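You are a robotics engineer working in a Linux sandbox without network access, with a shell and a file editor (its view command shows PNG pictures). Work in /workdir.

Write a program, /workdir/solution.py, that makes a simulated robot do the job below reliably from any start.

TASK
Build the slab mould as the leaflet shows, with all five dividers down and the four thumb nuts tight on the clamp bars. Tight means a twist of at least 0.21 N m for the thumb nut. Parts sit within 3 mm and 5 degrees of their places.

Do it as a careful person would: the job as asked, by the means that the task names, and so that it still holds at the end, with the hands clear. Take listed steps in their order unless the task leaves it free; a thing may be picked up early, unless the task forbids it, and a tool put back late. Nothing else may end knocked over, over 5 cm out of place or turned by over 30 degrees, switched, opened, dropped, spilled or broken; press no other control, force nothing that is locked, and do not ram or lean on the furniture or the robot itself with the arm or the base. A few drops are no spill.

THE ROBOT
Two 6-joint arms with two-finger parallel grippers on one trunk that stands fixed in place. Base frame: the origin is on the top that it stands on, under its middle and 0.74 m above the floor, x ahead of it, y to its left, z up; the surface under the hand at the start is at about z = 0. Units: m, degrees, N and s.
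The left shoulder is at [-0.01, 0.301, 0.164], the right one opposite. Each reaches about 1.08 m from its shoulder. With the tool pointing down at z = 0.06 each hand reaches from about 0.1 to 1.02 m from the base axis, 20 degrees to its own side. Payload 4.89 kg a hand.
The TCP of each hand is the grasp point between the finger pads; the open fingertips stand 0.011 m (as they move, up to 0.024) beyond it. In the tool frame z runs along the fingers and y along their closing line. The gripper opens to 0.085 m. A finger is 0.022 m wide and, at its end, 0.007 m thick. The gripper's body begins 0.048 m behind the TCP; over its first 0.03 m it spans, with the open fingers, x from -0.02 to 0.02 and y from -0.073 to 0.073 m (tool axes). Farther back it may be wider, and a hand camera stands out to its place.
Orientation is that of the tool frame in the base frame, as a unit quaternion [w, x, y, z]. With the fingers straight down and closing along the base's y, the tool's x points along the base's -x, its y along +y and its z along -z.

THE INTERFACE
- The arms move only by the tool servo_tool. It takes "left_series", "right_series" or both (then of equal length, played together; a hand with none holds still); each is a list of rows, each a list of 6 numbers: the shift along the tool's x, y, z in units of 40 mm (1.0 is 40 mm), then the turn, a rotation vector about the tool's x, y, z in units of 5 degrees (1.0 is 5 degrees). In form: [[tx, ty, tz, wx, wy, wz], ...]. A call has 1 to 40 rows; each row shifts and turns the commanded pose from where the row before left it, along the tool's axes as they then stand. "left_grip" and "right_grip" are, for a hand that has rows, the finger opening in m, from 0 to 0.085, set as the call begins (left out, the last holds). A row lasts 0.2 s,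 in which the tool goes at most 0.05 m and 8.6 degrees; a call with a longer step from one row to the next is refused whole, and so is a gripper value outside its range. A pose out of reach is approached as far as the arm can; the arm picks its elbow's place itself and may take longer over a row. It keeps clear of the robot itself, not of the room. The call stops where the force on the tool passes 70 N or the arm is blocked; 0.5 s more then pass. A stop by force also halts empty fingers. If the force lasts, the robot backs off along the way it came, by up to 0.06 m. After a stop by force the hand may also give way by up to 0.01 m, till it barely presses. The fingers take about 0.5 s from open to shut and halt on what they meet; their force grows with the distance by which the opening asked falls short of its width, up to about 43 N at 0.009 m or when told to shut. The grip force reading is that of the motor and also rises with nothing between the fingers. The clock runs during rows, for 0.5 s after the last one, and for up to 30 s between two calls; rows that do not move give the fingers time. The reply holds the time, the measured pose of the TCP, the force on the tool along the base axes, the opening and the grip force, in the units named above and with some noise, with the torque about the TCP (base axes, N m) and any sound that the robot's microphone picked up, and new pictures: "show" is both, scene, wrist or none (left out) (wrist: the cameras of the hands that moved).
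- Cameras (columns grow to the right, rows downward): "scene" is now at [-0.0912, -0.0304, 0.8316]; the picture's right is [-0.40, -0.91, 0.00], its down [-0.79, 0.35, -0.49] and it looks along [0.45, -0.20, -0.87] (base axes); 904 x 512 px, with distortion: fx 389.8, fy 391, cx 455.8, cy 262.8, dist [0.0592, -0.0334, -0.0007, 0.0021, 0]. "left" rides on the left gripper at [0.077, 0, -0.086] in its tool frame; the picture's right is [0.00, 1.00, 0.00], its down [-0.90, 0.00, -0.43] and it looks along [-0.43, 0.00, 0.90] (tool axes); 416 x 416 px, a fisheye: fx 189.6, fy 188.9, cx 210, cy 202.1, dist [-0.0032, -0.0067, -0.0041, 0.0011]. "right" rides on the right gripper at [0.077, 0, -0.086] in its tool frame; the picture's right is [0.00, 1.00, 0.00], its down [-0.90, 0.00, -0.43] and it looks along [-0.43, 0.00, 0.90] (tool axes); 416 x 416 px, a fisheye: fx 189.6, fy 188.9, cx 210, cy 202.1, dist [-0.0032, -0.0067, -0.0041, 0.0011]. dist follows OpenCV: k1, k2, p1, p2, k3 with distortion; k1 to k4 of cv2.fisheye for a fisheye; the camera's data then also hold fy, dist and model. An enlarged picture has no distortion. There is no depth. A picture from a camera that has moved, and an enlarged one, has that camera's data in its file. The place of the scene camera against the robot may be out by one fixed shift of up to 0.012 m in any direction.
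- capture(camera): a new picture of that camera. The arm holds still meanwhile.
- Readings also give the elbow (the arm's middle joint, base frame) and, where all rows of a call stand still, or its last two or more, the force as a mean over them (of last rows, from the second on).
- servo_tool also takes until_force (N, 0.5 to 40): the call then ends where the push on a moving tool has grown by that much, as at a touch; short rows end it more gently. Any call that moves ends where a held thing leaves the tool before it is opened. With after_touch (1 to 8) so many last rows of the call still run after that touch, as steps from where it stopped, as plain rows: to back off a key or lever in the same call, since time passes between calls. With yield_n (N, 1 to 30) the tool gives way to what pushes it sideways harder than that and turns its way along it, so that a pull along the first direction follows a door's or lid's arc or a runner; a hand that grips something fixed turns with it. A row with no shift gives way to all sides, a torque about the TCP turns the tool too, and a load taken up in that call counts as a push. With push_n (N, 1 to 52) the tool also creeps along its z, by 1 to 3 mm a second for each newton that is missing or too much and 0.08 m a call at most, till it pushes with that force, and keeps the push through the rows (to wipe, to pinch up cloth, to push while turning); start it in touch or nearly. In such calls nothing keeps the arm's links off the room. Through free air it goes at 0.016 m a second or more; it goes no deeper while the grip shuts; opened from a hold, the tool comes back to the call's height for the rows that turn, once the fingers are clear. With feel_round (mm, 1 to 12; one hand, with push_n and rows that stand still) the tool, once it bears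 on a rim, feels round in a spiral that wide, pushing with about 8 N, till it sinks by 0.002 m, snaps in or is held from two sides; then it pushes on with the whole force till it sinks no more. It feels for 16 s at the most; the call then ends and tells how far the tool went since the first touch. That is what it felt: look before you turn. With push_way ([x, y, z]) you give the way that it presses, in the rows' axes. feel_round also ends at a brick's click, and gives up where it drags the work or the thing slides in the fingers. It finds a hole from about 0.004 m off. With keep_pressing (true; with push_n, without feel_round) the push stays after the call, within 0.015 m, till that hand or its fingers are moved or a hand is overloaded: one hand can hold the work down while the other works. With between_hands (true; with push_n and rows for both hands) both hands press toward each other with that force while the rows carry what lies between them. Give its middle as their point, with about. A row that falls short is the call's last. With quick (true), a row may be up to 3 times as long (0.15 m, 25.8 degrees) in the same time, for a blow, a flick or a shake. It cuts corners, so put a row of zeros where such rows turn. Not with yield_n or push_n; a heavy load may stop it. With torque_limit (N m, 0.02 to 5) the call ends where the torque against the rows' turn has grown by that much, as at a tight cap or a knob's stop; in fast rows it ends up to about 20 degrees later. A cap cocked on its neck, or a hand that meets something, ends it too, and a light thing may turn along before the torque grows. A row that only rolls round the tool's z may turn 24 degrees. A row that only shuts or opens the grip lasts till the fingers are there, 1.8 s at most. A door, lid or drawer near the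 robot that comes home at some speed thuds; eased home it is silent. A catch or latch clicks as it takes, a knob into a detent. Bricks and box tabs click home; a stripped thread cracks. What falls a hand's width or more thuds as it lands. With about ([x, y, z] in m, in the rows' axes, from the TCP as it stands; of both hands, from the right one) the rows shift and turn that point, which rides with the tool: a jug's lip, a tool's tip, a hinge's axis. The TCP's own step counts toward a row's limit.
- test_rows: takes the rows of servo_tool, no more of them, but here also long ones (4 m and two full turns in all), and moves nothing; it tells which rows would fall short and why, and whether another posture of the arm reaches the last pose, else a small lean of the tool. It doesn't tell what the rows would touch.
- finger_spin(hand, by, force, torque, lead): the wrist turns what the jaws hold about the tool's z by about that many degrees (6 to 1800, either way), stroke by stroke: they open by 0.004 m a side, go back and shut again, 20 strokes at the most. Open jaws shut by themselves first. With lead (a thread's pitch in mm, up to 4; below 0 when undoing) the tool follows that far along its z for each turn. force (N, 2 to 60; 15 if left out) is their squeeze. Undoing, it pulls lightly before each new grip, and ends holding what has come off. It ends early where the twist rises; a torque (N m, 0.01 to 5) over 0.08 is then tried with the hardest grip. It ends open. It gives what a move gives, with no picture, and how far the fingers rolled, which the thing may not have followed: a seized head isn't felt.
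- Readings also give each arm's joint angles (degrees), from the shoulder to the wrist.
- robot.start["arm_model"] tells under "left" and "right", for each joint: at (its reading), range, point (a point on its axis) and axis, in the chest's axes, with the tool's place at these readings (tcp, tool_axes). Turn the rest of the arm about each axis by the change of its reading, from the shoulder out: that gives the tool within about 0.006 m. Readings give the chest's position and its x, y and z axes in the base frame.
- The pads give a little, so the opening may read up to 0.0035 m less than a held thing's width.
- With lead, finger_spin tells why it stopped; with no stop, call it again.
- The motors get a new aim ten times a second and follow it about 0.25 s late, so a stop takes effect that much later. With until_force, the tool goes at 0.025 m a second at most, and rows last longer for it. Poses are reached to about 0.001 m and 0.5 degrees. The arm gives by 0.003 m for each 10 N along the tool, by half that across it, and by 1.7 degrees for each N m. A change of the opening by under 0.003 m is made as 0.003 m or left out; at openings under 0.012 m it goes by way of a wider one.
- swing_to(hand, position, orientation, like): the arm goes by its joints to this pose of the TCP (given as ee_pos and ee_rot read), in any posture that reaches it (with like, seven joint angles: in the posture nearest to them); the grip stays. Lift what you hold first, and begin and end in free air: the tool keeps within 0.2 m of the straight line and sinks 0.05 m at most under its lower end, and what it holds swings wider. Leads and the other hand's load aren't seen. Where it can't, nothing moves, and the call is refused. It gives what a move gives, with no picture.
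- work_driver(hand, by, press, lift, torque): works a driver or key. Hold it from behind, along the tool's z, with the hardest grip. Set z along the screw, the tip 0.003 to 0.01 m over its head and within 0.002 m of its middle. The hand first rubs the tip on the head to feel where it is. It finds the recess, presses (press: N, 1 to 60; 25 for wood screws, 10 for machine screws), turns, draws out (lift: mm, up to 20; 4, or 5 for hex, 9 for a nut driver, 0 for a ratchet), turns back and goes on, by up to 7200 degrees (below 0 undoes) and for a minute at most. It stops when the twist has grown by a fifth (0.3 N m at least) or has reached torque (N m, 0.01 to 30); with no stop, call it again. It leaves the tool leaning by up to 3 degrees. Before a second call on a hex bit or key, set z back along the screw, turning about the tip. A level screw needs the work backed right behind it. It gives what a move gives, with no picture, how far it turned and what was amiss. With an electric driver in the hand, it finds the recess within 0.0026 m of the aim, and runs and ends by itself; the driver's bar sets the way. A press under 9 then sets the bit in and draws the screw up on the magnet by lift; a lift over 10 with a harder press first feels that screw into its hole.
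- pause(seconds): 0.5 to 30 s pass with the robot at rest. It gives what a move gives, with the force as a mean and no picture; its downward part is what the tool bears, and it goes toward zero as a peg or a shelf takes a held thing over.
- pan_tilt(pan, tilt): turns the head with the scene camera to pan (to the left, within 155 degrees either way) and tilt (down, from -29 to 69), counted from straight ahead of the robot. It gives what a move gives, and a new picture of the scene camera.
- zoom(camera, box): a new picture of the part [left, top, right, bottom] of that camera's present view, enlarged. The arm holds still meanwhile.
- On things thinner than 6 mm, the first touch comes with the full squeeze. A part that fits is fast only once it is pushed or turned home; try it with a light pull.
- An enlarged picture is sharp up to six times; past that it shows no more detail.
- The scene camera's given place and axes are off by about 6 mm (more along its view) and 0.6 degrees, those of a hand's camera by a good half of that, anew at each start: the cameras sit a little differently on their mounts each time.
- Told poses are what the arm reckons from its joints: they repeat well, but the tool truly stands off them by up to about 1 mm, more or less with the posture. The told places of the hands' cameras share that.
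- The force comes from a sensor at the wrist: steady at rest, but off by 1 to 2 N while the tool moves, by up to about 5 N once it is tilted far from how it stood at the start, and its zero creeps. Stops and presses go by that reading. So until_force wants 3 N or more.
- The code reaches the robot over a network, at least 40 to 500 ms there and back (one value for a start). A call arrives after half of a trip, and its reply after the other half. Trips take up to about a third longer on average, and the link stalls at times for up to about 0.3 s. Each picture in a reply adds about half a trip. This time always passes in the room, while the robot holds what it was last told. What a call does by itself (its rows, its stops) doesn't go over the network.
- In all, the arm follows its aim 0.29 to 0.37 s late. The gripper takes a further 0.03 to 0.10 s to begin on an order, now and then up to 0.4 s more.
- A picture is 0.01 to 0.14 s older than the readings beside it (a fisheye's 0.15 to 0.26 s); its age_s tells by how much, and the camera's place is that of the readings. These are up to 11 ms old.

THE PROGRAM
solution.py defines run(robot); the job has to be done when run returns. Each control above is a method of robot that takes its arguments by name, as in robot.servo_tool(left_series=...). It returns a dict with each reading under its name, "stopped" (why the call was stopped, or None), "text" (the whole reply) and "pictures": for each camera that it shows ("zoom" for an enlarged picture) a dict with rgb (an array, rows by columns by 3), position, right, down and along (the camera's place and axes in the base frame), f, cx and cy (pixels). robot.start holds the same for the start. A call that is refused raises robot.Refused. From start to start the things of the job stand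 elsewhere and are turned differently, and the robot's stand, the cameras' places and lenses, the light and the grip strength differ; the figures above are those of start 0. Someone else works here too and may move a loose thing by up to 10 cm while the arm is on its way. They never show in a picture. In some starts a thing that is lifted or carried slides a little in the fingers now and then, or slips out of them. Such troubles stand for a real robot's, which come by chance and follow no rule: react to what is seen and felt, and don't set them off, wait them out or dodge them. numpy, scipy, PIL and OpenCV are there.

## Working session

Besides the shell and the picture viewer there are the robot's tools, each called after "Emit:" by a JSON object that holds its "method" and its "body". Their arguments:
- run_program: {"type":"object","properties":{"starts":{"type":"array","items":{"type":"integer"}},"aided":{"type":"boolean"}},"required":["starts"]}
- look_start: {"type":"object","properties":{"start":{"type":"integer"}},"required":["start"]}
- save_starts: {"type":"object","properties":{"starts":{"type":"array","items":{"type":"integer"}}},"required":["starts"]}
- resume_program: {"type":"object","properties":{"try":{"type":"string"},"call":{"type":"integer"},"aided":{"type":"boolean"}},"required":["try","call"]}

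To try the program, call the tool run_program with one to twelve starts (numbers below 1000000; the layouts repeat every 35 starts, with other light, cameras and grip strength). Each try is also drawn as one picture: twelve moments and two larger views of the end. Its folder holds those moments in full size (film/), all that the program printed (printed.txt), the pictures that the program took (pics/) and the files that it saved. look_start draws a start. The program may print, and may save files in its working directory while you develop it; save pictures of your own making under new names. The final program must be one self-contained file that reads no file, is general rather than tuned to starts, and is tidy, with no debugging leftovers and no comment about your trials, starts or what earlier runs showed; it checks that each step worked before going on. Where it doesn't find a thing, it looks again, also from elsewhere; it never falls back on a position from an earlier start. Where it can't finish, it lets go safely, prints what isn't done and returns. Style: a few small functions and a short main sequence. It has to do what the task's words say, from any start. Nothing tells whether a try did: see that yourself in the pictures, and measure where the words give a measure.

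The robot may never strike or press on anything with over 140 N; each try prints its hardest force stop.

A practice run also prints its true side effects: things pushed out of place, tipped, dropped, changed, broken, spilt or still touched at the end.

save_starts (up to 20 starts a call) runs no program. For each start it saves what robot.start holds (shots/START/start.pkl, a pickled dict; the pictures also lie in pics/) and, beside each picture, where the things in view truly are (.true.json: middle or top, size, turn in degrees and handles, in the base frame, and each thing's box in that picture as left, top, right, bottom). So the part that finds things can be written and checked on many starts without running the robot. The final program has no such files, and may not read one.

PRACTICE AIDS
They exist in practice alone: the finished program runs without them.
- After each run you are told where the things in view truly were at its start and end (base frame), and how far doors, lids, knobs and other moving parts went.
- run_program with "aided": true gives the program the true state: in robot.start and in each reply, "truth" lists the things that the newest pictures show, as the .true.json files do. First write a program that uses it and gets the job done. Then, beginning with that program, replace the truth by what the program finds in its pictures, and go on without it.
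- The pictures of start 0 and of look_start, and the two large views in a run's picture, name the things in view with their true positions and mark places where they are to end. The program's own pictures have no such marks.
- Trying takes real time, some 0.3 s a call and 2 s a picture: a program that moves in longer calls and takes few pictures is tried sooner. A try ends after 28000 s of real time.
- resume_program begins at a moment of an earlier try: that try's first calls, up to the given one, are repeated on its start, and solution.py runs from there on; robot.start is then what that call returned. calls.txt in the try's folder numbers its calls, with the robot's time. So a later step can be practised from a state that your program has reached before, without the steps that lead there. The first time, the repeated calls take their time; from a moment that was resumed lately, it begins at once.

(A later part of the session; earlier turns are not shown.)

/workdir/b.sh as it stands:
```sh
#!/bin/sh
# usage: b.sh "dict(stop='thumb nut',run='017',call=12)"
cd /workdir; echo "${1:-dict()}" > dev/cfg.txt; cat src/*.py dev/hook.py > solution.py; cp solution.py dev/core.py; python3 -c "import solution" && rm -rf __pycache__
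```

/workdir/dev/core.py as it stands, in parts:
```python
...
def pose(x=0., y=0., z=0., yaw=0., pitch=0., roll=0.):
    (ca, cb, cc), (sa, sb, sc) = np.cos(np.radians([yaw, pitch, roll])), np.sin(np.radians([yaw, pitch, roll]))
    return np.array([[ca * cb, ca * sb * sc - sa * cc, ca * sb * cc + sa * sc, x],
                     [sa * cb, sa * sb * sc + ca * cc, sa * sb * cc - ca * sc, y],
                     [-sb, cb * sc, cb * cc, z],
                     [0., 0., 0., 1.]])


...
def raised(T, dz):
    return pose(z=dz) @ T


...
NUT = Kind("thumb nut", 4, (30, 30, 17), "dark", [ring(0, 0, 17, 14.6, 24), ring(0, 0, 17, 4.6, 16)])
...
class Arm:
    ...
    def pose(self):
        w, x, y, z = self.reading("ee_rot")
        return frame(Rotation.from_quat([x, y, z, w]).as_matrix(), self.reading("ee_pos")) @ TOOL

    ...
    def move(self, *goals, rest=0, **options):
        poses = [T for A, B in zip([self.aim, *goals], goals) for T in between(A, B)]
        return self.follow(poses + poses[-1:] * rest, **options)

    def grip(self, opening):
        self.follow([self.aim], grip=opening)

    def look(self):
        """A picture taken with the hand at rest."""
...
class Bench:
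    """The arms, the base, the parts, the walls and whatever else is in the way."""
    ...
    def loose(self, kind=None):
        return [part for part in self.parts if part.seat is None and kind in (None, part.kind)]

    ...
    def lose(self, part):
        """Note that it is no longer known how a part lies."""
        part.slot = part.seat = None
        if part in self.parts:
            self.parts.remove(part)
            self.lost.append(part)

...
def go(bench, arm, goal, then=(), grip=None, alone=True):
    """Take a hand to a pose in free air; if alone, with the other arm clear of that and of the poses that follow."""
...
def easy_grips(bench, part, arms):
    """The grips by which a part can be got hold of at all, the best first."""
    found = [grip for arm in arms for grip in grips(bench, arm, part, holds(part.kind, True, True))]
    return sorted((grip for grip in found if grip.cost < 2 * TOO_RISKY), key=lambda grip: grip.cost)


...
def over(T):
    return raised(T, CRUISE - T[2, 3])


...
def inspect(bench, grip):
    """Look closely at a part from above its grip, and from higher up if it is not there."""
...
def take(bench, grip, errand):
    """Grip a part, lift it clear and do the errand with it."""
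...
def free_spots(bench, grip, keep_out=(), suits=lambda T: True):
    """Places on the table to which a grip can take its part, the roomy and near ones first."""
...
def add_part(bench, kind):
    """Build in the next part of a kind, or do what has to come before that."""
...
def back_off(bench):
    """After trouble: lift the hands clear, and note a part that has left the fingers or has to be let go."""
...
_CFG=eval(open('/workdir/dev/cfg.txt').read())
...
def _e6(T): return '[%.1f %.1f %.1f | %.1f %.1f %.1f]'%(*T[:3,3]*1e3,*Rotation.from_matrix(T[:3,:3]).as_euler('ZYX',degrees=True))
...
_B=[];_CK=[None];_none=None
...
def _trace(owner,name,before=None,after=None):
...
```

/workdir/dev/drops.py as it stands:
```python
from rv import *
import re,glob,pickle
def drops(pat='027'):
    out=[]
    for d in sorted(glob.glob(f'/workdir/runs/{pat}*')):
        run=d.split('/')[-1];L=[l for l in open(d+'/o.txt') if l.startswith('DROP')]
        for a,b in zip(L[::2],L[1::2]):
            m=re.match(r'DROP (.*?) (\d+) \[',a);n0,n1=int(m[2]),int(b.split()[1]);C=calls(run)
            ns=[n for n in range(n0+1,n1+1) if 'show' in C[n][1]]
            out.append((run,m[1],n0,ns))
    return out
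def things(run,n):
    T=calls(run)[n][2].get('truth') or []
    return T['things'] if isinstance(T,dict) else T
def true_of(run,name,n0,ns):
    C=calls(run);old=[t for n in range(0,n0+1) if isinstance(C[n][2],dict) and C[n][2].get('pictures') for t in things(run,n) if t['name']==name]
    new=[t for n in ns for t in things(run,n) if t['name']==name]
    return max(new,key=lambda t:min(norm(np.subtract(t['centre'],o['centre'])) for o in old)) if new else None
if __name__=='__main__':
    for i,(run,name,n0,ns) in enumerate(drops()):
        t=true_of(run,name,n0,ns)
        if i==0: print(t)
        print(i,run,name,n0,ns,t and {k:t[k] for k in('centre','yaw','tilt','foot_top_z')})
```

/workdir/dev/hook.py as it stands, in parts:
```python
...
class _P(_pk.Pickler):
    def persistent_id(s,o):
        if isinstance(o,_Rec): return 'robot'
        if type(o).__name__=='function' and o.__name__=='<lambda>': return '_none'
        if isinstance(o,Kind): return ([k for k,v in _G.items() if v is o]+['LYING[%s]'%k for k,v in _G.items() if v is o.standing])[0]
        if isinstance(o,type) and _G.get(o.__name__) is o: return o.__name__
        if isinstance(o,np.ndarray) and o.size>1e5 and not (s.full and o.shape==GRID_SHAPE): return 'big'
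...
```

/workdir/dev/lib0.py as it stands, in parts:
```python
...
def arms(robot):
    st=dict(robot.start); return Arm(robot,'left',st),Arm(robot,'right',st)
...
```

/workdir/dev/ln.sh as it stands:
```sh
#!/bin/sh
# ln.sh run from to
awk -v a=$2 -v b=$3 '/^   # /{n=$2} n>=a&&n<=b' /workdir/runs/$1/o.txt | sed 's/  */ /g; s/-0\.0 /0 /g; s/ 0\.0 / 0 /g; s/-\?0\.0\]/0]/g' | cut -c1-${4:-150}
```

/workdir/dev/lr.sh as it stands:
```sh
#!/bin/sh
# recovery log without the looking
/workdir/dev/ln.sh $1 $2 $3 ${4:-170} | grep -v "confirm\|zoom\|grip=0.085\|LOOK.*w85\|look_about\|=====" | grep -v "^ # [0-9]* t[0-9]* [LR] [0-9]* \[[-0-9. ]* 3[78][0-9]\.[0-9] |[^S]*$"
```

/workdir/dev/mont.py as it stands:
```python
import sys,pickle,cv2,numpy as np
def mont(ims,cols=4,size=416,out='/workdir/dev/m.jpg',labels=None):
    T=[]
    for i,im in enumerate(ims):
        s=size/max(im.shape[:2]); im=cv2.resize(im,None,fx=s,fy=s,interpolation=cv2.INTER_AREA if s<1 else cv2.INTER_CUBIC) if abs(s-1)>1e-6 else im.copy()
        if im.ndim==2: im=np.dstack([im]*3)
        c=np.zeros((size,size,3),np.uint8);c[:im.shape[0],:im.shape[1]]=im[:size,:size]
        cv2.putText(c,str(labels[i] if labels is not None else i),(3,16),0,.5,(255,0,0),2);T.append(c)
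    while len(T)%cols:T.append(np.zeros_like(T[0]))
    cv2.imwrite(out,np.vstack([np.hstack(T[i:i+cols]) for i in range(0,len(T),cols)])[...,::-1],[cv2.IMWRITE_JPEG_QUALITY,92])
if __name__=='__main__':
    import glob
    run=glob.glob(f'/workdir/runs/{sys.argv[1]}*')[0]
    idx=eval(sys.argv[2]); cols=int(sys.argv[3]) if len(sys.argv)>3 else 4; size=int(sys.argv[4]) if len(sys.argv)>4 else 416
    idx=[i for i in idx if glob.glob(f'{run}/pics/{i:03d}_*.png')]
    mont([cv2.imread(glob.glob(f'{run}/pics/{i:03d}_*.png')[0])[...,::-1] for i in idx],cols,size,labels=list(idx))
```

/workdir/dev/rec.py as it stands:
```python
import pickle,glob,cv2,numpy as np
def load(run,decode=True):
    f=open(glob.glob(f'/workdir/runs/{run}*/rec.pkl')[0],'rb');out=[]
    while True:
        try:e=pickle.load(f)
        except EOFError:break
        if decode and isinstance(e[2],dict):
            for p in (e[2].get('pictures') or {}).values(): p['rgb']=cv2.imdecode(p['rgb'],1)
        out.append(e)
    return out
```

```bash
cd /workdir/dev && cat rv.py; python3 drops.py | cut -c1-200; python3 -c "
from drops import *
for n in (168,184):
    print([t for t in things('030_start16',n) if 'nut' in t['name']])
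"
```

```text
from core import *
from core import _load,_e6 as e6
from rec import load
from mont import mont
np.set_printoptions(precision=3,suppress=True,linewidth=170)
_R={}
def calls(run):
    if run not in _R:
        R=load(run,False);n=R[0][1].get('call',0);_R[run]={n+i:e for i,e in enumerate(R)}
    return _R[run]
def view(run,n):
    name,k,r=calls(run)[n];b=_load(run,'v%d'%n);a=[a for a in b.arms if a.side==k.get('camera',list(r['pictures'])[0])][0]
    p=dict(list(r['pictures'].values())[0]);p['rgb']=cv2.imdecode(p['rgb'],1)
    return b,a,View(p,a)
def draw(v,items,s=2):
    im=cv2.resize(v.rgb,None,fx=s,fy=s,interpolation=cv2.INTER_CUBIC)
    for P,c in items:
        for u in v.project(P): cv2.circle(im,tuple(np.int32(np.clip((u+.5)*s-.5,-1e4,1e4)*8)),7,c,-1,cv2.LINE_AA,3)
    return im
def overlay(b,v,s=2):
    I=[]
    for p in [b.base]+b.parts:
        P=apply(p.pose,p.kind.edges[:,2]);I.append((P[v.sees(P,b.boxes(p))],(255,0,0) if p.seat is not None or p is b.base else (0,255,0)))
    return draw(v,I,s)
{'name': 'thumb nut', 'centre': [0.211, -0.2, 0.025], 'size': [0.03, 0.03, 0.017], 'yaw': -68.0, 'tilt': 0, 'foot_top_z': [0.016, 0.033]}
0 027_start13 thumb nut 70 [72, 74, 77, 79] {'centre': [0.211, -0.2, 0.025], 'yaw': -68.0, 'tilt': 0, 'foot_top_z': [0.016, 0.033]}
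1 027_start13 end board 94 [96, 98, 100, 102] {'centre': [0.326, 0.052, 0.041], 'yaw': -9.0, 'tilt': 0, 'foot_top_z': [0.016, 0.066]}
2 027_start13 side board 117 [119, 121, 123, 125] {'centre': [0.349, 0.139, 0.022], 'yaw': 153.0, 'tilt': 67, 'foot_top_z': [0.0, 0.043]}
3 027_start13 long divider 137 [140, 142, 144, 146] {'centre': [0.259, -0.071, 0.018], 'yaw': 90.0, 'tilt': 90, 'foot_top_z': [0.016, 0.019]}
4 027_start13 cross divider 159 [161, 163, 165, 167] {'centre': [0.289, -0.054, 0.02], 'yaw': 11.0, 'tilt': 90, 'foot_top_z': [0.016, 0.024]}
5 027_start13 clamp bar 182 [184, 186, 188, 190] {'centre': [0.352, -0.321, 0.025], 'yaw': 0.0, 'tilt': 10, 'foot_top_z': [0.0, 0.049]}
6 027_start13 end board 204 [206, 208, 210, 212] {'centre': [0.278, 0.118, 0.017], 'yaw': 155.0, 'tilt': 100, 'foot_top_z': [0.0, 0.034]}
7 027_start13 thumb nut 225 [227, 230, 232, 234] {'centre': [0.41, -0.257, 0.014], 'yaw': -121.0, 'tilt': 90, 'foot_top_z': [-0.006, 0.033]}
8 027_start13 long divider 248 [250, 253, 255, 257] {'centre': [0.246, -0.064, 0.029], 'yaw': 88.0, 'tilt': 89, 'foot_top_z': [0.019, 0.038]}
9 027_start16 thumb nut 166 [168, 170, 172, 174] {'centre': [0.549, -0.161, 0.014], 'yaw': 14.0, 'tilt': 90, 'foot_top_z': [-0.006, 0.033]}
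10 027_start16 long divider 186 [188, 190, 192, 194] {'centre': [0.341, -0.153, 0.038], 'yaw': 1.0, 'tilt': 0, 'foot_top_z': [0.016, 0.06]}
11 027_start16 thumb nut 208 [210, 212, 215, 217] {'centre': [0.22, -0.317, 0.009], 'yaw': -171.0, 'tilt': 0, 'foot_top_z': [0.0, 0.017]}
12 027_start16 cross divider 230 [232, 234, 236, 238] {'centre': [0.33, -0.585, 0.025], 'yaw': 4.0, 'tilt': 90, 'foot_top_z': [0.023, 0.026]}
13 027_start16 clamp bar 252 [254, 256, 258, 260] {'centre': [0.345, -0.37, 0.006], 'yaw': 28.0, 'tilt': 0, 'foot_top_z': [0.0, 0.012]}
14 027_start16 thumb nut 283 [285, 287, 289, 291] {'centre': [0.252, -0.092, 0.075], 'yaw': 54.0, 'tilt': 180, 'foot_top_z': [0.066, 0.083]}
15 027_start22 thumb nut 68 [70, 72, 74, 76] {'centre': [0.528, 0.397, 0.009], 'yaw': -75.0, 'tilt': 0, 'foot_top_z': [0.0, 0.017]}
16 027_start22 end board 91 [93, 95, 98, 100] {'centre': [0.286, 0.331, 0.006], 'yaw': -168.0, 'tilt': 90, 'foot_top_z': [0.0, 0.012]}
17 027_start22 side board 114 [116, 118, 120, 122] {'centre': [0.298, 0.091, 0.025], 'yaw': -10.0, 'tilt': 0, 'foot_top_z': [0.0, 0.05]}
18 027_start22 long divider 134 [136, 138, 140, 142] {'centre': [0.292, -0.205, 0.002], 'yaw': -2.0, 'tilt': 90, 'foot_top_z': [0.0, 0.003]}
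19 027_start22 cross divider 154 [156, 158, 160, 162] {'centre': [0.23, -0.058, 0.018], 'yaw': 103.0, 'tilt': 90, 'foot_top_z': [0.016, 0.019]}
20 027_start22 clamp bar 176 [178, 180, 182, 184] {'centre': [0.349, -0.439, 0.006], 'yaw': -6.0, 'tilt': 180, 'foot_top_z': [0.0, 0.012]}
21 027_start22 end board 198 [200, 202, 204, 206] {'centre': [0.207, -0.048, 0.048], 'yaw': -100.0, 'tilt': 90, 'foot_top_z': [0.016, 0.079]}
22 027_start22 thumb nut 219 [221, 223, 225, 227] {'centre': [0.479, -0.382, 0.009], 'yaw': 131.0, 'tilt': 0, 'foot_top_z': [0.0, 0.017]}
23 027_start22 long divider 239 [241, 243, 245, 247] {'centre': [0.312, -0.112, 0.02], 'yaw': 31.0, 'tilt': 90, 'foot_top_z': [0.016, 0.023]}
24 027_start7 thumb nut 183 [185, 187, 189, 191] {'centre': [0.363, -0.073, 0.025], 'yaw': 162.0, 'tilt': 0, 'foot_top_z': [0.016, 0.033]}
25 027_start7 long divider 203 [205, 207, 209, 211] {'centre': [0.32, -0.208, 0.055], 'yaw': -58.0, 'tilt': 76, 'foot_top_z': [0.016, 0.094]}
26 027_start7 thumb nut 225 [227, 229, 231, 233] {'centre': [0.507, -0.563, 0.009], 'yaw': 57.0, 'tilt': 0, 'foot_top_z': [0.0, 0.017]}
27 027_start7 cross divider 245 [247, 249, 251, 253] {'centre': [0.326, -0.434, 0.038], 'yaw': -2.0, 'tilt': 132, 'foot_top_z': [0.023, 0.054]}
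28 027_start7 clamp bar 267 [269, 271, 273, 275] {'centre': [0.342, -0.342, 0.029], 'yaw': -3.0, 'tilt': 0, 'foot_top_z': [0.023, 0.035]}
29 027_start7 thumb nut 292 [294, 296, 298, 300] {'centre': [0.537, -0.33, 0.009], 'yaw': -25.0, 'tilt': 180, 'foot_top_z': [0.0, 0.017]}
[{'name': 'thumb nut', 'centre': [0.532, -0.042, 0.009], 'size': [0.03, 0.03, 0.017], 'yaw': 65.0, 'tilt': 0, 'foot_top_z': [0.0, 0.017]}, {'name': 'thumb nut', 'centre': [0.468, -0.011, 0.009], 'size': [0.03, 0.03, 0.017], 'yaw': -56.0, 'tilt': 0, 'foot_top_z': [0.0, 0.017]}, {'name': 'thumb nut', 'centre': [0.469, -0.647, 0.009], 'size': [0.03, 0.03, 0.017], 'yaw': -171.0, 'tilt': 0, 'foot_top_z': [0.0, 0.017]}, {'name': 'thumb nut', 'centre': [0.607, -0.69, 0.009], 'size': [0.03, 0.03, 0.017], 'yaw': -2.0, 'tilt': 0, 'foot_top_z': [0.0, 0.017]}]
[{'name': 'thumb nut', 'centre': [0.532, -0.042, 0.009], 'size': [0.03, 0.03, 0.017], 'yaw': 65.0, 'tilt': 0, 'foot_top_z': [0.0, 0.017]}, {'name': 'thumb nut', 'centre': [0.468, -0.011, 0.009], 'size': [0.03, 0.03, 0.017], 'yaw': -56.0, 'tilt': 0, 'foot_top_z': [0.0, 0.017]}, {'name': 'thumb nut', 'centre': [0.469, -0.647, 0.009], 'size': [0.03, 0.03, 0.017], 'yaw': -171.0, 'tilt': 0, 'foot_top_z': [0.0, 0.017]}, {'name': 'thumb nut', 'centre': [0.607, -0.69, 0.009], 'size': [0.03, 0.03, 0.017], 'yaw': -2.0, 'tilt': 0, 'foot_top_z': [0.0, 0.017]}]
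```

```bash
cd /workdir && cat > dev/x5.py <<'E'
def _true(a,kind,near):
    T=a.readings['truth'];T=T['things'] if isinstance(T,dict) else T
    c=[t for t in T if t['name']==kind.name]
    return min(c,key=lambda t:norm(t['centre']-near[:3,3])) if c else None
def _mend(b,n=8):
    for _ in range(n):
        if not b.lost and not any(a.errand for a in b.arms): return True
        try: add_part(b,NUT);b.setbacks=0
        except Trouble: b.setbacks+=1;back_off(b)
_trace(_G,'set_down',None,lambda r,b,g,T:(g.arm.look(),print('RESULT',_true(g.arm,g.part.kind,T),_e6(T))))
_trace(_G,'lift',None,lambda r,a:(a.look(),print('HELD',_true(a,a.held.kind,a.pose),_e6(a.pose@a.hold))))
_trace(_G,'resting',None,lambda r,k,T:print('TRUE',_true(_B[0].arms[0],k,T)))
def _run(robot):
    b=Bench(robot);rng=np.random.default_rng(_CFG.get('seed',0))
    for i in range(_CFG.get('n',4)):
        part=min(b.loose(NUT),key=lambda p:norm(p.pose[:2,3]-[.45,-.3]))
        try:
            g=easy_grips(b,part,b.arms)[0];inspect(b,g)
            def drop():
                a=g.arm;T=next(free_spots(b,g));go(b,a,over(T)@inv(a.hold))
                a.move(raised(T,.07)@inv(a.hold)@pose(pitch=rng.uniform(35,50)));a.grip(.05);a.move(raised(a.aim,.06))
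                part.pose=T;b.lose(part);a.held=a.errand=None
            take(b,g,drop)
        except Trouble: back_off(b)
        if not _mend(b): break
E
./b.sh "dict(run='027_start13',call=31,code='x5.py',n=4)"
```

```text
(no output)
```

Emit:
{"method": "resume_program", "body": {"try": "027_start13", "call": 31, "aided": true}}

```text
start 13: the program ran to its end; ended at 71 s after 8 calls; force stops 0; side effects: slab nut2 is still touched; picture: runs/031_start13/film.png
truly, at the start (base frame, m): slab mould base middle [0.284, -0.059, 0.046], turned -91.0 degrees; side board middle [0.291, 0.148, 0.025], turned -3.0 degrees; end board middle [0.245, 0.261, 0.025], turned 0.0 degrees; clamp bar middle [0.351, -0.439, 0.006], turned 5.0 degrees; side board middle [0.356, 0.218, 0.025], turned -177.0 degrees; end board middle [0.305, 0.319, 0.025], turned 159.0 degrees; clamp bar middle [0.397, -0.505, 0.006], turned 172.0 degrees; long divider middle [0.268, -0.249, 0.028], turned 7.0 degrees; long divider middle [0.271, -0.282, 0.028], turned 7.0 degrees; cross divider middle [0.275, -0.315, 0.028], turned 7.0 degrees; cross divider middle [0.279, -0.348, 0.028], turned 7.0 degrees; cross divider middle [0.282, -0.381, 0.028], turned 7.0 degrees; thumb nut middle [0.561, 0.262, 0.009], turned -117.0 degrees; thumb nut middle [0.461, 0.371, 0.009], turned -117.0 degrees; thumb nut middle [0.449, -0.272, 0.009], turned -78.0 degrees; thumb nut middle [0.607, -0.371, 0.009], turned 173.0 degrees
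truly, at the end (base frame, m): slab mould base middle [0.284, -0.059, 0.046], turned -91.0 degrees; side board middle [0.291, 0.148, 0.025], turned -3.0 degrees; end board middle [0.245, 0.261, 0.025], turned 0.0 degrees; clamp bar middle [0.351, -0.439, 0.006], turned 5.0 degrees; side board middle [0.356, 0.218, 0.025], turned -177.0 degrees; end board middle [0.305, 0.319, 0.025], turned 159.0 degrees; clamp bar middle [0.397, -0.505, 0.006], turned 172.0 degrees; long divider middle [0.268, -0.249, 0.028], turned 7.0 degrees; long divider middle [0.271, -0.282, 0.028], turned 7.0 degrees; cross divider middle [0.275, -0.315, 0.028], turned 7.0 degrees; cross divider middle [0.279, -0.348, 0.028], turned 7.0 degrees; cross divider middle [0.282, -0.381, 0.028], turned 7.0 degrees; thumb nut middle [0.561, 0.262, 0.009], turned -117.0 degrees; thumb nut middle [0.461, 0.371, 0.009], turned -117.0 degrees; thumb nut middle [0.449, -0.272, 0.094], turned -77.0 degrees; thumb nut middle [0.607, -0.371, 0.009], turned 173.0 degrees
n)
                                                          ~~~~~^^^^^^^^^^^
  File "solution.py", line 1911, in _save
    f=io.BytesIO();p=_P(f);p.full=tag[0]=='c';p.dump(_B[0])
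                                              ~~~~~~^^^^^^^
AttributeError: Can't get local object '_run.<locals>.drop'
```

```bash
cd /workdir && sed -i "s/if type(o).__name__=='function' and o.__name__=='<lambda>'/if type(o).__name__=='function' and '<' in o.__qualname__/" dev/hook.py && ./b.sh "dict(run='027_start13',call=31,code='x5.py',n=4)"
```

```text
(no output)
```

Emit:
{"method": "resume_program", "body": {"try": "027_start13", "call": 31, "aided": true}}

```text
start 13: the program ran to its end; ended at 627 s after 397 calls; force stops 4, the hardest at 97 N; side effects: none; picture: runs/032_start13/film.png
truly, at the start (base frame, m): slab mould base middle [0.284, -0.059, 0.046], turned -91.0 degrees; side board middle [0.291, 0.148, 0.025], turned -3.0 degrees; end board middle [0.245, 0.261, 0.025], turned 0.0 degrees; clamp bar middle [0.351, -0.439, 0.006], turned 5.0 degrees; side board middle [0.356, 0.218, 0.025], turned -177.0 degrees; end board middle [0.305, 0.319, 0.025], turned 159.0 degrees; clamp bar middle [0.397, -0.505, 0.006], turned 172.0 degrees; long divider middle [0.268, -0.249, 0.028], turned 7.0 degrees; long divider middle [0.271, -0.282, 0.028], turned 7.0 degrees; cross divider middle [0.275, -0.315, 0.028], turned 7.0 degrees; cross divider middle [0.279, -0.348, 0.028], turned 7.0 degrees; cross divider middle [0.282, -0.381, 0.028], turned 7.0 degrees; thumb nut middle [0.561, 0.262, 0.009], turned -117.0 degrees; thumb nut middle [0.461, 0.371, 0.009], turned -117.0 degrees; thumb nut middle [0.449, -0.272, 0.009], turned -78.0 degrees; thumb nut middle [0.607, -0.371, 0.009], turned 173.0 degrees
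truly, at the end (base frame, m): slab mould base middle [0.284, -0.059, 0.046], turned -91.0 degrees; side board middle [0.291, 0.148, 0.025], turned -3.0 degrees; end board middle [0.245, 0.261, 0.025], turned 0.0 degrees; clamp bar middle [0.351, -0.439, 0.006], turned 5.0 degrees; side board middle [0.356, 0.218, 0.025], turned -177.0 degrees; end board middle [0.305, 0.319, 0.025], turned 159.0 degrees; clamp bar middle [0.397, -0.505, 0.006], turned 172.0 degrees; long divider middle [0.266, -0.247, 0.028], turned 7.0 degrees; long divider middle [0.271, -0.28, 0.028], turned 8.0 degrees; cross divider middle [0.275, -0.313, 0.028], turned 8.0 degrees; cross divider middle [0.279, -0.345, 0.028], turned 7.0 degrees; cross divider middle [0.283, -0.378, 0.028], turned 7.0 degrees; thumb nut middle [0.461, 0.371, 0.009], turned -117.0 degrees; thumb nut middle [0.371, -0.352, 0.014], turned -83.0 degrees; thumb nut middle [0.522, -0.464, 0.014], turned -85.0 degrees; divider holder middle [0.275, -0.313, 0.012], turned -82.0 degrees
```

```bash
cd /workdir; dev/lr.sh 032_start13 0 999 200 | head -150
```

```text
> inspect grip 0.1 right thumb nut[447.5 -272.8 0 | 0 0 0] hand[0.0 0 29.0 | 0 0.0 0] o44
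 # 32 t58 R 7 grip=0.06 [447.5 -272.7 113.8 | 0 0.0 0.1] F 0.1 -0.1 0.6 M 0.02 0.01 0.01 w60.0 
 # 33 t59 R 1 LOOK [447.5 -272.8 113.9 | 0 -0.1 0.2] F 0.18 -0.13 0.52 M 0.01 0 0.02 w60.0 
> take grip 0.1 right thumb nut[449.5 -272.5 0 | 0 0 0] hand[0.0 0 29.0 | 0 0.0 0] o44
 # 34 t61 R 2 grip=0.044 [449.2 -272.0 68.6 | 0 -0.1 0.2] F 0.5 0.1 0.7 M -0.02 0.06 0 w44.0 
 # 35 t63 R 1 until_force=6 [449.2 -271.6 29.1 | 0 -0.1 0.2] F 0 -0.1 0.7 M 0.01 0.01 0.01 w44.0 
 # 36 t64 R 1 LOOK [449.1 -271.7 29.1 | 0 -0.1 0.2] F 0.16 0.09 0.78 M 0 -0.01 0.01 w44.0 
 # 37 t65 R 1 grip=0.0 [449.1 -271.7 29.1 | 0 -0.1 0.2] F 0.19 0.08 0.78 M 0 0.03 -0.01 w29.2 
 # 38 t66 R 1 LOOK [449.1 -271.7 29.1 | 0 -0.1 0.2] F 0.2 0.09 0.77 M -0.03 0.02 0.01 w29.2 
 # 39 t70 R 2 until_force=12 [448.9 -271.5 113.4 | 0 -0.1 0.2] F 0.3 -0.1 -0.1 M 0.01 0.04 0 w29.2 
 # 40 t71 R 1 LOOK [449.0 -271.5 113.3 | 0 -0.1 0.2] F 0.32 0.04 -0.12 M -0.02 0.06 0 w29.2 
HELD {'name': 'thumb nut', 'centre': [0.449, -0.271, 0.093], 'size': [0.03, 0.03, 0.017], 'yaw': -76.0, 'tilt': 2, 'foot_top_z': [0.084, 0.102]} [450.4 -270.7 84.2 | 0 -0.1 0.2]
 # 41 t73 R 4 [448.4 -349.9 154.4 | 0 -0.1 0.1] F 0.1 0 0.5 M 0.01 0.01 0.03 w29.2 
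 # 42 t75 R 6 [448.2 -349.9 99.4 | -0.1 44.4 -0.1] F -2.0 2.5 0.2 M -0.27 -0.28 0.21 w29.2 
 # 43 t76 R 1 grip=0.05 [448.1 -349.9 99.3 | -0.1 44.4 -0.1] F -2.09 2.24 0.19 M -0.23 -0.29 0.18 w50.0 
 # 44 t78 R 2 [448.6 -349.9 159.0 | -0.1 44.2 -0.1] F -2.4 2.5 -0.1 M -0.27 -0.28 0.2 w50.0 
> recover thumb nut[450.0 -350.0 0 | 0 0 0]
 cands 0.52[ 601. -370. 17.] t0 0.50[ 599. -369. 17.] t0 0.50[ 601. -368. 17.] t0 0.49[ 601. -370. 17.] t0 0.48[ 599. -368. 17.] t0
 cands 0.34[ 347. -357. 33.] t0 0.31[ 343. -356. 25.] t0 0.30[ 349. -355. 25.] t0 0.25[ 370. -355. 17.] t0 0.23[ 366. -352. 29.] t0
 cands 0.40[ 347. -359. 35.] t179 0.38[ 341. -346. 24.] t90 0.36[ 346. -358. 16.] t0 0.35[ 352. -346. 25.] t90 0.35[ 356. -365. 30.] t91
 cands 0.33[ 340. -327. 13.] t0 0.32[ 338. -323. 25.] t0 0.29[ 337. -323. 29.] t0 0.25[ 344. -357. 21.] t0 0.25[ 343. -357. 25.] t0
 cands 0.46[ 331. -332. 9.] t90 0.44[ 348. -322. 9.] t90 0.40[ 341. -324. 20.] t179 0.40[ 347. -332. 7.] t89 0.40[ 329. -324. 11.] t90
 cands 0.34[ 335. -290. 25.] t0 0.33[ 334. -292. 29.] t0 0.29[ 331. -259. 25.] t0 0.26[ 342. -259. 41.] t0 0.25[ 342. -285. 13.] t0
 cands 0.41[ 345. -290. 20.] t89 0.39[ 324. -291. 21.] t90 0.38[ 339. -280. 20.] t89 0.38[ 327. -298. 22.] t91 0.38[ 325. -282. 20.] t89
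!! TROUBLE the right arm has no free way
!! TROUBLE the right arm has no free way
!! TROUBLE the right arm has no free way
!! TROUBLE the right arm has no free way
!! TROUBLE the right arm has no free way
 cands 0.32[ 213. -303. 33.] t0 0.31[ 213. -303. 29.] t0 0.28[ 207. -273. 37.] t0 0.27[ 247. -302. 33.] t0 0.21[ 185. -309. 37.] t0
 cands 0.53[ 222. -298. 20.] t90 0.52[ 205. -302. 29.] t89 0.51[ 223. -303. 27.] t90 0.51[ 210. -314. 20.] t90 0.49[ 202. -299. 18.] t90
 found thumb nut [17. 30. 30.] False [212.3 -302.9 5.2 | -150.7 0.4 0]
TRUE {'name': 'thumb nut', 'centre': [0.37, -0.354, 0.014], 'size': [0.03, 0.03, 0.017], 'yaw': -84.0, 'tilt': 90, 'foot_top_z': [-0.006, 0.033]}
> drag_clear thumb nut[212.3 -302.9 5.2 | -150.7 0.4 0]
!! TROUBLE no grip on a fallen thumb nut
> back_off
> recover thumb nut[212.3 -302.9 5.2 | -150.7 0.4 0]
 cands 0.44[ 329. -291. 37.] t0 0.43[ 334. -292. 29.] t0 0.43[ 329. -290. 33.] t0 0.42[ 331. -291. 37.] t0 0.41[ 333. -292. 33.] t0
!! TROUBLE the right arm has no free way
!! TROUBLE the right arm has no free way
!! TROUBLE the right arm has no free way
!! TROUBLE the right arm has no free way
!! TROUBLE the right arm has no free way
 cands 0.32[ 211. -307. 25.] t0 0.31[ 209. -309. 21.] t0 0.29[ 205. -273. 21.] t0 0.25[ 200. -274. 25.] t0 0.18[ 186. -309. 33.] t0
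 cands 0.49[ 209. -306. 11.] t1 0.49[ 216. -319. 9.] t91 0.45[ 216. -297. 18.] t91 0.43[ 219. -314. 7.] t91 0.43[ 202. -301. 21.] t91
 cands 0.33[ 333. -290. 25.] t0 0.32[ 338. -291. 33.] t0 0.27[ 352. -290. 41.] t0 0.26[ 354. -291. 45.] t0 0.21[ 329. -257. 37.] t0
 cands 0.50[ 339. -289. 22.] t92 0.46[ 339. -282. 23.] t89 0.45[ 322. -293. 26.] t89 0.43[ 328. -300. 26.] t90 0.41[ 323. -285. 28.] t89
 found thumb nut [17. 30. 30.] False [329.0 -289.7 6.6 | -177.2 2.1 0]
TRUE {'name': 'thumb nut', 'centre': [0.37, -0.354, 0.014], 'size': [0.03, 0.03, 0.017], 'yaw': -84.0, 'tilt': 90, 'foot_top_z': [-0.006, 0.033]}
> drag_clear thumb nut[329.0 -289.7 6.6 | -177.2 2.1 0]
 # 119 t165 R 13 grip=0.0 [326.3 -289.9 146.9 | -87.1 -0.1 2.3] F 0.1 -0.2 0.6 M 0.03 0.02 0.02 w0.0 
 # 120 t169 R 3 until_force=5 [329.7 -289.1 50.1 | -87.1 0 2.2] F 0 -0.1 0.7 M 0.02 0.02 0.02 w0.0 
 # 121 t170 R 1 [329.8 -289.2 48.1 | -87.1 0 2.2] F -0.1 -0.5 0.7 M 0.07 0 0.03 w0.0 
 # 122 t176 R 3 until_force=15 [450.2 -283.8 48.3 | -87.1 0 2.2] F -0.3 0 0.5 M 0.01 -0.04 0 w0.0 
 # 123 t177 R 2 [447.0 -284.1 133.1 | -87.1 0 2.4] F 0.1 0.3 -0.2 M -0.02 0.01 0.01 w0.0 
> recover thumb nut[448.8 -283.8 6.6 | -177.2 2.1 0]
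 cands 0.45[ 599. -367. 17.] t0 0.45[ 601. -366. 17.] t0 0.44[ 600. -366. 17.] t0 0.44[ 600. -366. 17.] t0 0.43[ 603. -368. 17.] t0
 cands 0.36[ 339. -293. 13.] t0 0.36[ 336. -289. 25.] t0 0.34[ 337. -290. 25.] t0 0.23[ 340. -324. 25.] t0 0.22[ 338. -323. 29.] t0
 cands 0.38[ 327. -297. 20.] t91 0.36[ 338. -294. 15.] t90 0.36[ 324. -288. 25.] t92 0.34[ 343. -284. 26.] t91 0.33[ 328. -298. 20.] t90
 cands 0.33[ 348. -356. 17.] t0 0.32[ 338. -325. 29.] t0 0.30[ 337. -325. 29.] t0 0.28[ 338. -329. 9.] t0 0.25[ 349. -356. 17.] t0
 cands 0.44[ 348. -355. 10.] t0 0.40[ 348. -355. 33.] t179 0.39[ 361. -354. 12.] t89 0.38[ 341. -368. 11.] t90 0.37[ 335. -362. 16.] t89
 cands 0.39[ 338. -291. 13.] t0 0.37[ 337. -292. 13.] t0 0.34[ 331. -259. 25.] t0 0.32[ 333. -259. 29.] t0 0.31[ 331. -258. 25.] t0
 cands 0.43[ 325. -291. 13.] t91 0.38[ 326. -296. 19.] t90 0.35[ 330. -302. 9.] t90 0.34[ 337. -290. -5.] t0 0.34[ 345. -290. 14.] t91
 cands 0.35[ 341. -354. 9.] t0 0.33[ 346. -355. 13.] t0 0.31[ 348. -356. 25.] t0 0.24[ 361. -360. 45.] t0 0.21[ 366. -357. 25.] t0
 cands 0.45[ 332. -353. 5.] t88 0.43[ 344. -368. 18.] t88 0.43[ 331. -349. 5.] t88 0.39[ 343. -353. 3.] t1 0.39[ 348. -365. 13.] t90
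> look_round
 cands 0.48[ 598. -367. 17.] t0 0.48[ 600. -369. 17.] t0 0.46[ 600. -367. 17.] t0 0.45[ 599. -371. 17.] t0 0.32[ 213. -341. 21.] t0
 cands 0.35[ 336. -290. 17.] t0 0.33[ 338. -261. 13.] t0 0.28[ 334. -259. 21.] t0 0.28[ 335. -256. 25.] t0
 cands 0.43[ 324. -283. 20.] t89 0.43[ 325. -294. 10.] t90 0.41[ 336. -288. 10.] t0 0.40[ 339. -280. 13.] t86 0.39[ 338. -301. 17.] t91
 cands 0.16[ 295. -221. 9.] t0 0.15[ 327. -223. 17.] t0 0.14[ 325. -225. 25.] t0 0.13[ 300. -221. 9.] t0
!! TROUBLE the right arm has no free way
!! TROUBLE the right arm has no free way
!! TROUBLE the right arm has no free way
!! TROUBLE the right arm has no free way
!! TROUBLE the right arm has no free way
 cands 0.33[ 211. -306. 17.] t0 0.25[ 222. -371. 29.] t0 0.24[ 220. -370. 25.] t0 0.24[ 217. -341. 9.] t0 0.23[ 216. -339. 29.] t0
 cands 0.59[ 215. -320. 17.] t90 0.58[ 214. -287. -6.] t90 0.57[ 222. -304. 14.] t89 0.54[ 205. -305. 16.] t90 0.53[ 222. -298. 4.] t91
 found thumb nut [17. 30. 30.] False [211.0 -310.1 2.4 | 111.8 0.4 0]
TRUE {'name': 'thumb nut', 'centre': [0.37, -0.354, 0.014], 'size': [0.03, 0.03, 0.017], 'yaw': -84.0, 'tilt': 90, 'foot_top_z': [-0.006, 0.033]}
> drag_clear thumb nut[211.0 -310.1 2.4 | 111.8 0.4 0]
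!! TROUBLE no grip on a fallen thumb nut
> back_off
> recover thumb nut[211.0 -310.1 2.4 | 111.8 0.4 0]
 cands 0.44[ 330. -292. 37.] t0 0.43[ 331. -291. 37.] t0 0.43[ 332. -291. 33.] t0 0.43[ 335. -292. 29.] t0 0.42[ 329. -290. 33.] t0
!! TROUBLE the right arm has no free way
!! TROUBLE the right arm has no free way
!! TROUBLE the right arm has no free way
!! TROUBLE the right arm has no free way
!! TROUBLE the right arm has no free way
 cands 0.29[ 208. -304. 33.] t0 0.29[ 213. -304. 33.] t0 0.27[ 206. -271. 29.] t0 0.26[ 203. -273. 33.] t0 0.22[ 184. -310. 37.] t0
 cands 0.61[ 223. -303. 27.] t90 0.59[ 223. -303. 25.] t90 0.54[ 208. -295. 21.] t89 0.52[ 202. -306. 22.] t91 0.51[ 219. -312. 25.] t90
 found thumb nut [17. 30. 30.] False [212.2 -304.6 12.2 | -171.9 0.4 0]
TRUE {'name': 'thumb nut', 'centre': [0.37, -0.354, 0.014], 'size': [0.03, 0.03, 0.017], 'yaw': -84.0, 'tilt': 90, 'foot_top_z': [-0.006, 0.033]}
> take grip 6.0 left thumb nut[212.2 -304.6 12.2 | -171.9 0.4 0] hand[0.0 0 34.0 | 180.0 0 0] o44
 # 235 t320 R 17 [162.4 -139.2 620.6 | 49.8 -0.4 0.2] F -0.3 0 0.0 M 0.02 -0.02 -0.01 w85.2 
 # 236 t326 L 24 [210.0 -304.7 130.7 | 7.9 -0.5 0.1] F 0.3 0.2 0.5 M -0.06 0.06 0.02 w85.2 
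 # 237 t327 L 2 grip=0.044 [210.9 -304.1 85.6 | 7.9 -0.5 0] F -0.2 -0.2 0.5 M 0.02 -0.03 0.02 w44.4 
 # 238 t329 L 1 until_force=6 [211.0 -304.3 46.3 | 7.9 -0.4 -0.1] F 0.2 -0.3 0.3 M 0.01 0.07 0.01 w44.4 
 # 239 t330 L 1 LOOK [211.0 -304.3 46.4 | 7.9 -0.4 -0.1] F 0.14 -0.32 0.33 M 0.02 0.03 0.02 w44.4 
 # 240 t336 L 1 grip=0.0 [211.0 -304.3 47.2 | 7.8 -0.4 -0.1] F 0.17 -0.73 2.14 M -0.01 0.08 -0.11 w34.0 
 # 241 t337 L 1 grip=0.044 [211.0 -304.1 46.1 | 7.8 -0.4 -0.1] F 0.29 -0.26 0.8 M -0.02 0.06 0.01 w44.0 
!! TROUBLE the fingers did not close on a thumb nut
> back_off
 # 242 t342 L 3 until_force=15 [211.3 -304.1 150.2 | 7.8 -0.4 -0.1] F 0.1 0.4 -0.4 M -0.05 0.05 0 w44.0 
> recover thumb nut[212.2 -304.6 12.2 | -171.9 0.4 0]
 cands 0.42[ 331. -289. 33.] t0 0.42[ 334. -288. 29.] t0 0.41[ 330. -287. 29.] t0 0.41[ 330. -288. 33.] t0 0.41[ 208. -305. 25.] t0
!! TROUBLE the right arm has no free way
!! TROUBLE the right arm has no free way
!! TROUBLE the right arm has no free way
!! TROUBLE the right arm has no free way
!! TROUBLE the right arm has no free way
 cands 0.32[ 210. -304. 25.] t0 0.32[ 210. -304. 29.] t0 0.27[ 204. -272. 25.] t0
 cands 0.44[ 224. -305. 23.] t90 0.43[ 221. -310. 13.] t89 0.43[ 221. -297. 20.] t91 0.43[ 209. -303. 27.] t180 0.43[ 218. -314. 8.] t91
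 cands 0.35[ 335. -287. 29.] t0 0.33[ 336. -287. 25.] t0 0.32[ 337. -286. 25.] t0 0.23[ 356. -285. 49.] t0 0.23[ 328. -255. 37.] t0
 cands 0.42[ 337. -287. 15.] t2 0.39[ 322. -288. 30.] t86 0.38[ 324. -282. 26.] t89 0.37[ 323. -290. 20.] t90 0.37[ 328. -295. 26.] t90
!! TROUBLE the right arm has no free way
!! TROUBLE the right arm has no free way
 cands 0.30[ 206. -305. 17.] t0 0.28[ 205. -273. 17.] t0 0.27[ 210. -302. 33.] t0 0.23[ 199. -276. 9.] t0 0.23[ 206. -270. 33.] t0
 cands 0.47[ 206. -314. 19.] t91 0.45[ 204. -296. 9.] t95 0.45[ 217. -311. 12.] t91 0.44[ 207. -301. 24.] t180 0.44[ 219. -304. 9.] t89
 cands 0.36[ 349. -352. 29.] t0 0.35[ 344. -321. 9.] t0 0.32[ 342. -352. 29.] t0 0.31[ 348. -353. 29.] t0 0.23[ 365. -351. 29.] t0
 cands 0.41[ 346. -350. 13.] t1 0.41[ 347. -353. 36.] t179 0.38[ 343. -350. 24.] t90 0.38[ 346. -359. 24.] t91 0.38[ 354. -360. 25.] t88
> look_round
 # 291 t405 L 1 LOOK [269.9 56.5 379.6 | -0.1 -0.1 -0.1] F 0.68 0.07 -0.57 M -0.06 0.12 -0.01 w84.8 
 # 295 t410 L 1 LOOK [319.2 -37.2 379.7 | -0.1 -0.1 -0.1] F -0.09 0.48 -0.11 M -0.09 0.05 -0.02 w84.8 
 # 297 t413 L 1 LOOK [459.1 112.5 379.9 | -0.1 -0.1 -0.1] F -0.18 -0.59 -0.06 M 0.08 -0.03 0.01 w84.8 
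 # 299 t416 L 1 LOOK [319.6 242.4 379.6 | -0.1 -0.1 -0.1] F -0.16 -0.28 -0.79 M 0.04 -0.01 0.01 w84.8 
 # 301 t419 L 1 LOOK [439.7 382.5 379.9 | -0.1 -0.1 -0.1] F -0.01 -0.11 -0.43 M 0 -0.01 0.01 w84.8 
 cands 0.48[ 602. -366. 17.] t0 0.48[ 600. -365. 17.] t0 0.46[ 600. -368. 17.] t0 0.41[ 599. -371. 17.] t0 0.40[ 600. -371. 17.] t0
!! TROUBLE the right arm has no free way
!! TROUBLE the right arm has no free way
!! TROUBLE the right arm has no free way
!! TROUBLE the right arm has no free way
!! TROUBLE the right arm has no free way
 cands 0.35[ 218. -337. 17.] t0 0.31[ 215. -303. 29.] t0 0.31[ 218. -334. 9.] t0 0.30[ 210. -304. 33.] t0 0.19[ 177. -302. 9.] t0
 cands 0.48[ 225. -326. 19.] t92 0.46[ 214. -322. 21.] t91 0.44[ 214. -336. 9.] t0 0.42[ 232. -335. 15.] t89 0.40[ 228. -342. 12.] t89
!! TROUBLE the right arm has no free way
!! TROUBLE the right arm has no free way
!! TROUBLE the right arm has no free way
!! TROUBLE the right arm has no free way
!! TROUBLE the right arm has no free way
!! TROUBLE the right arm has no free way
!! TROUBLE the right arm has no free way
!! TROUBLE the right arm has no free way
!! TROUBLE the right arm has no free way
!! TROUBLE the right arm has no free way
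!! TROUBLE the right arm has no free way
!! TROUBLE the right arm has no free way
!! TROUBLE the right arm has no free way
!! TROUBLE the right arm has no free way
!! TROUBLE the right arm has no free way
```

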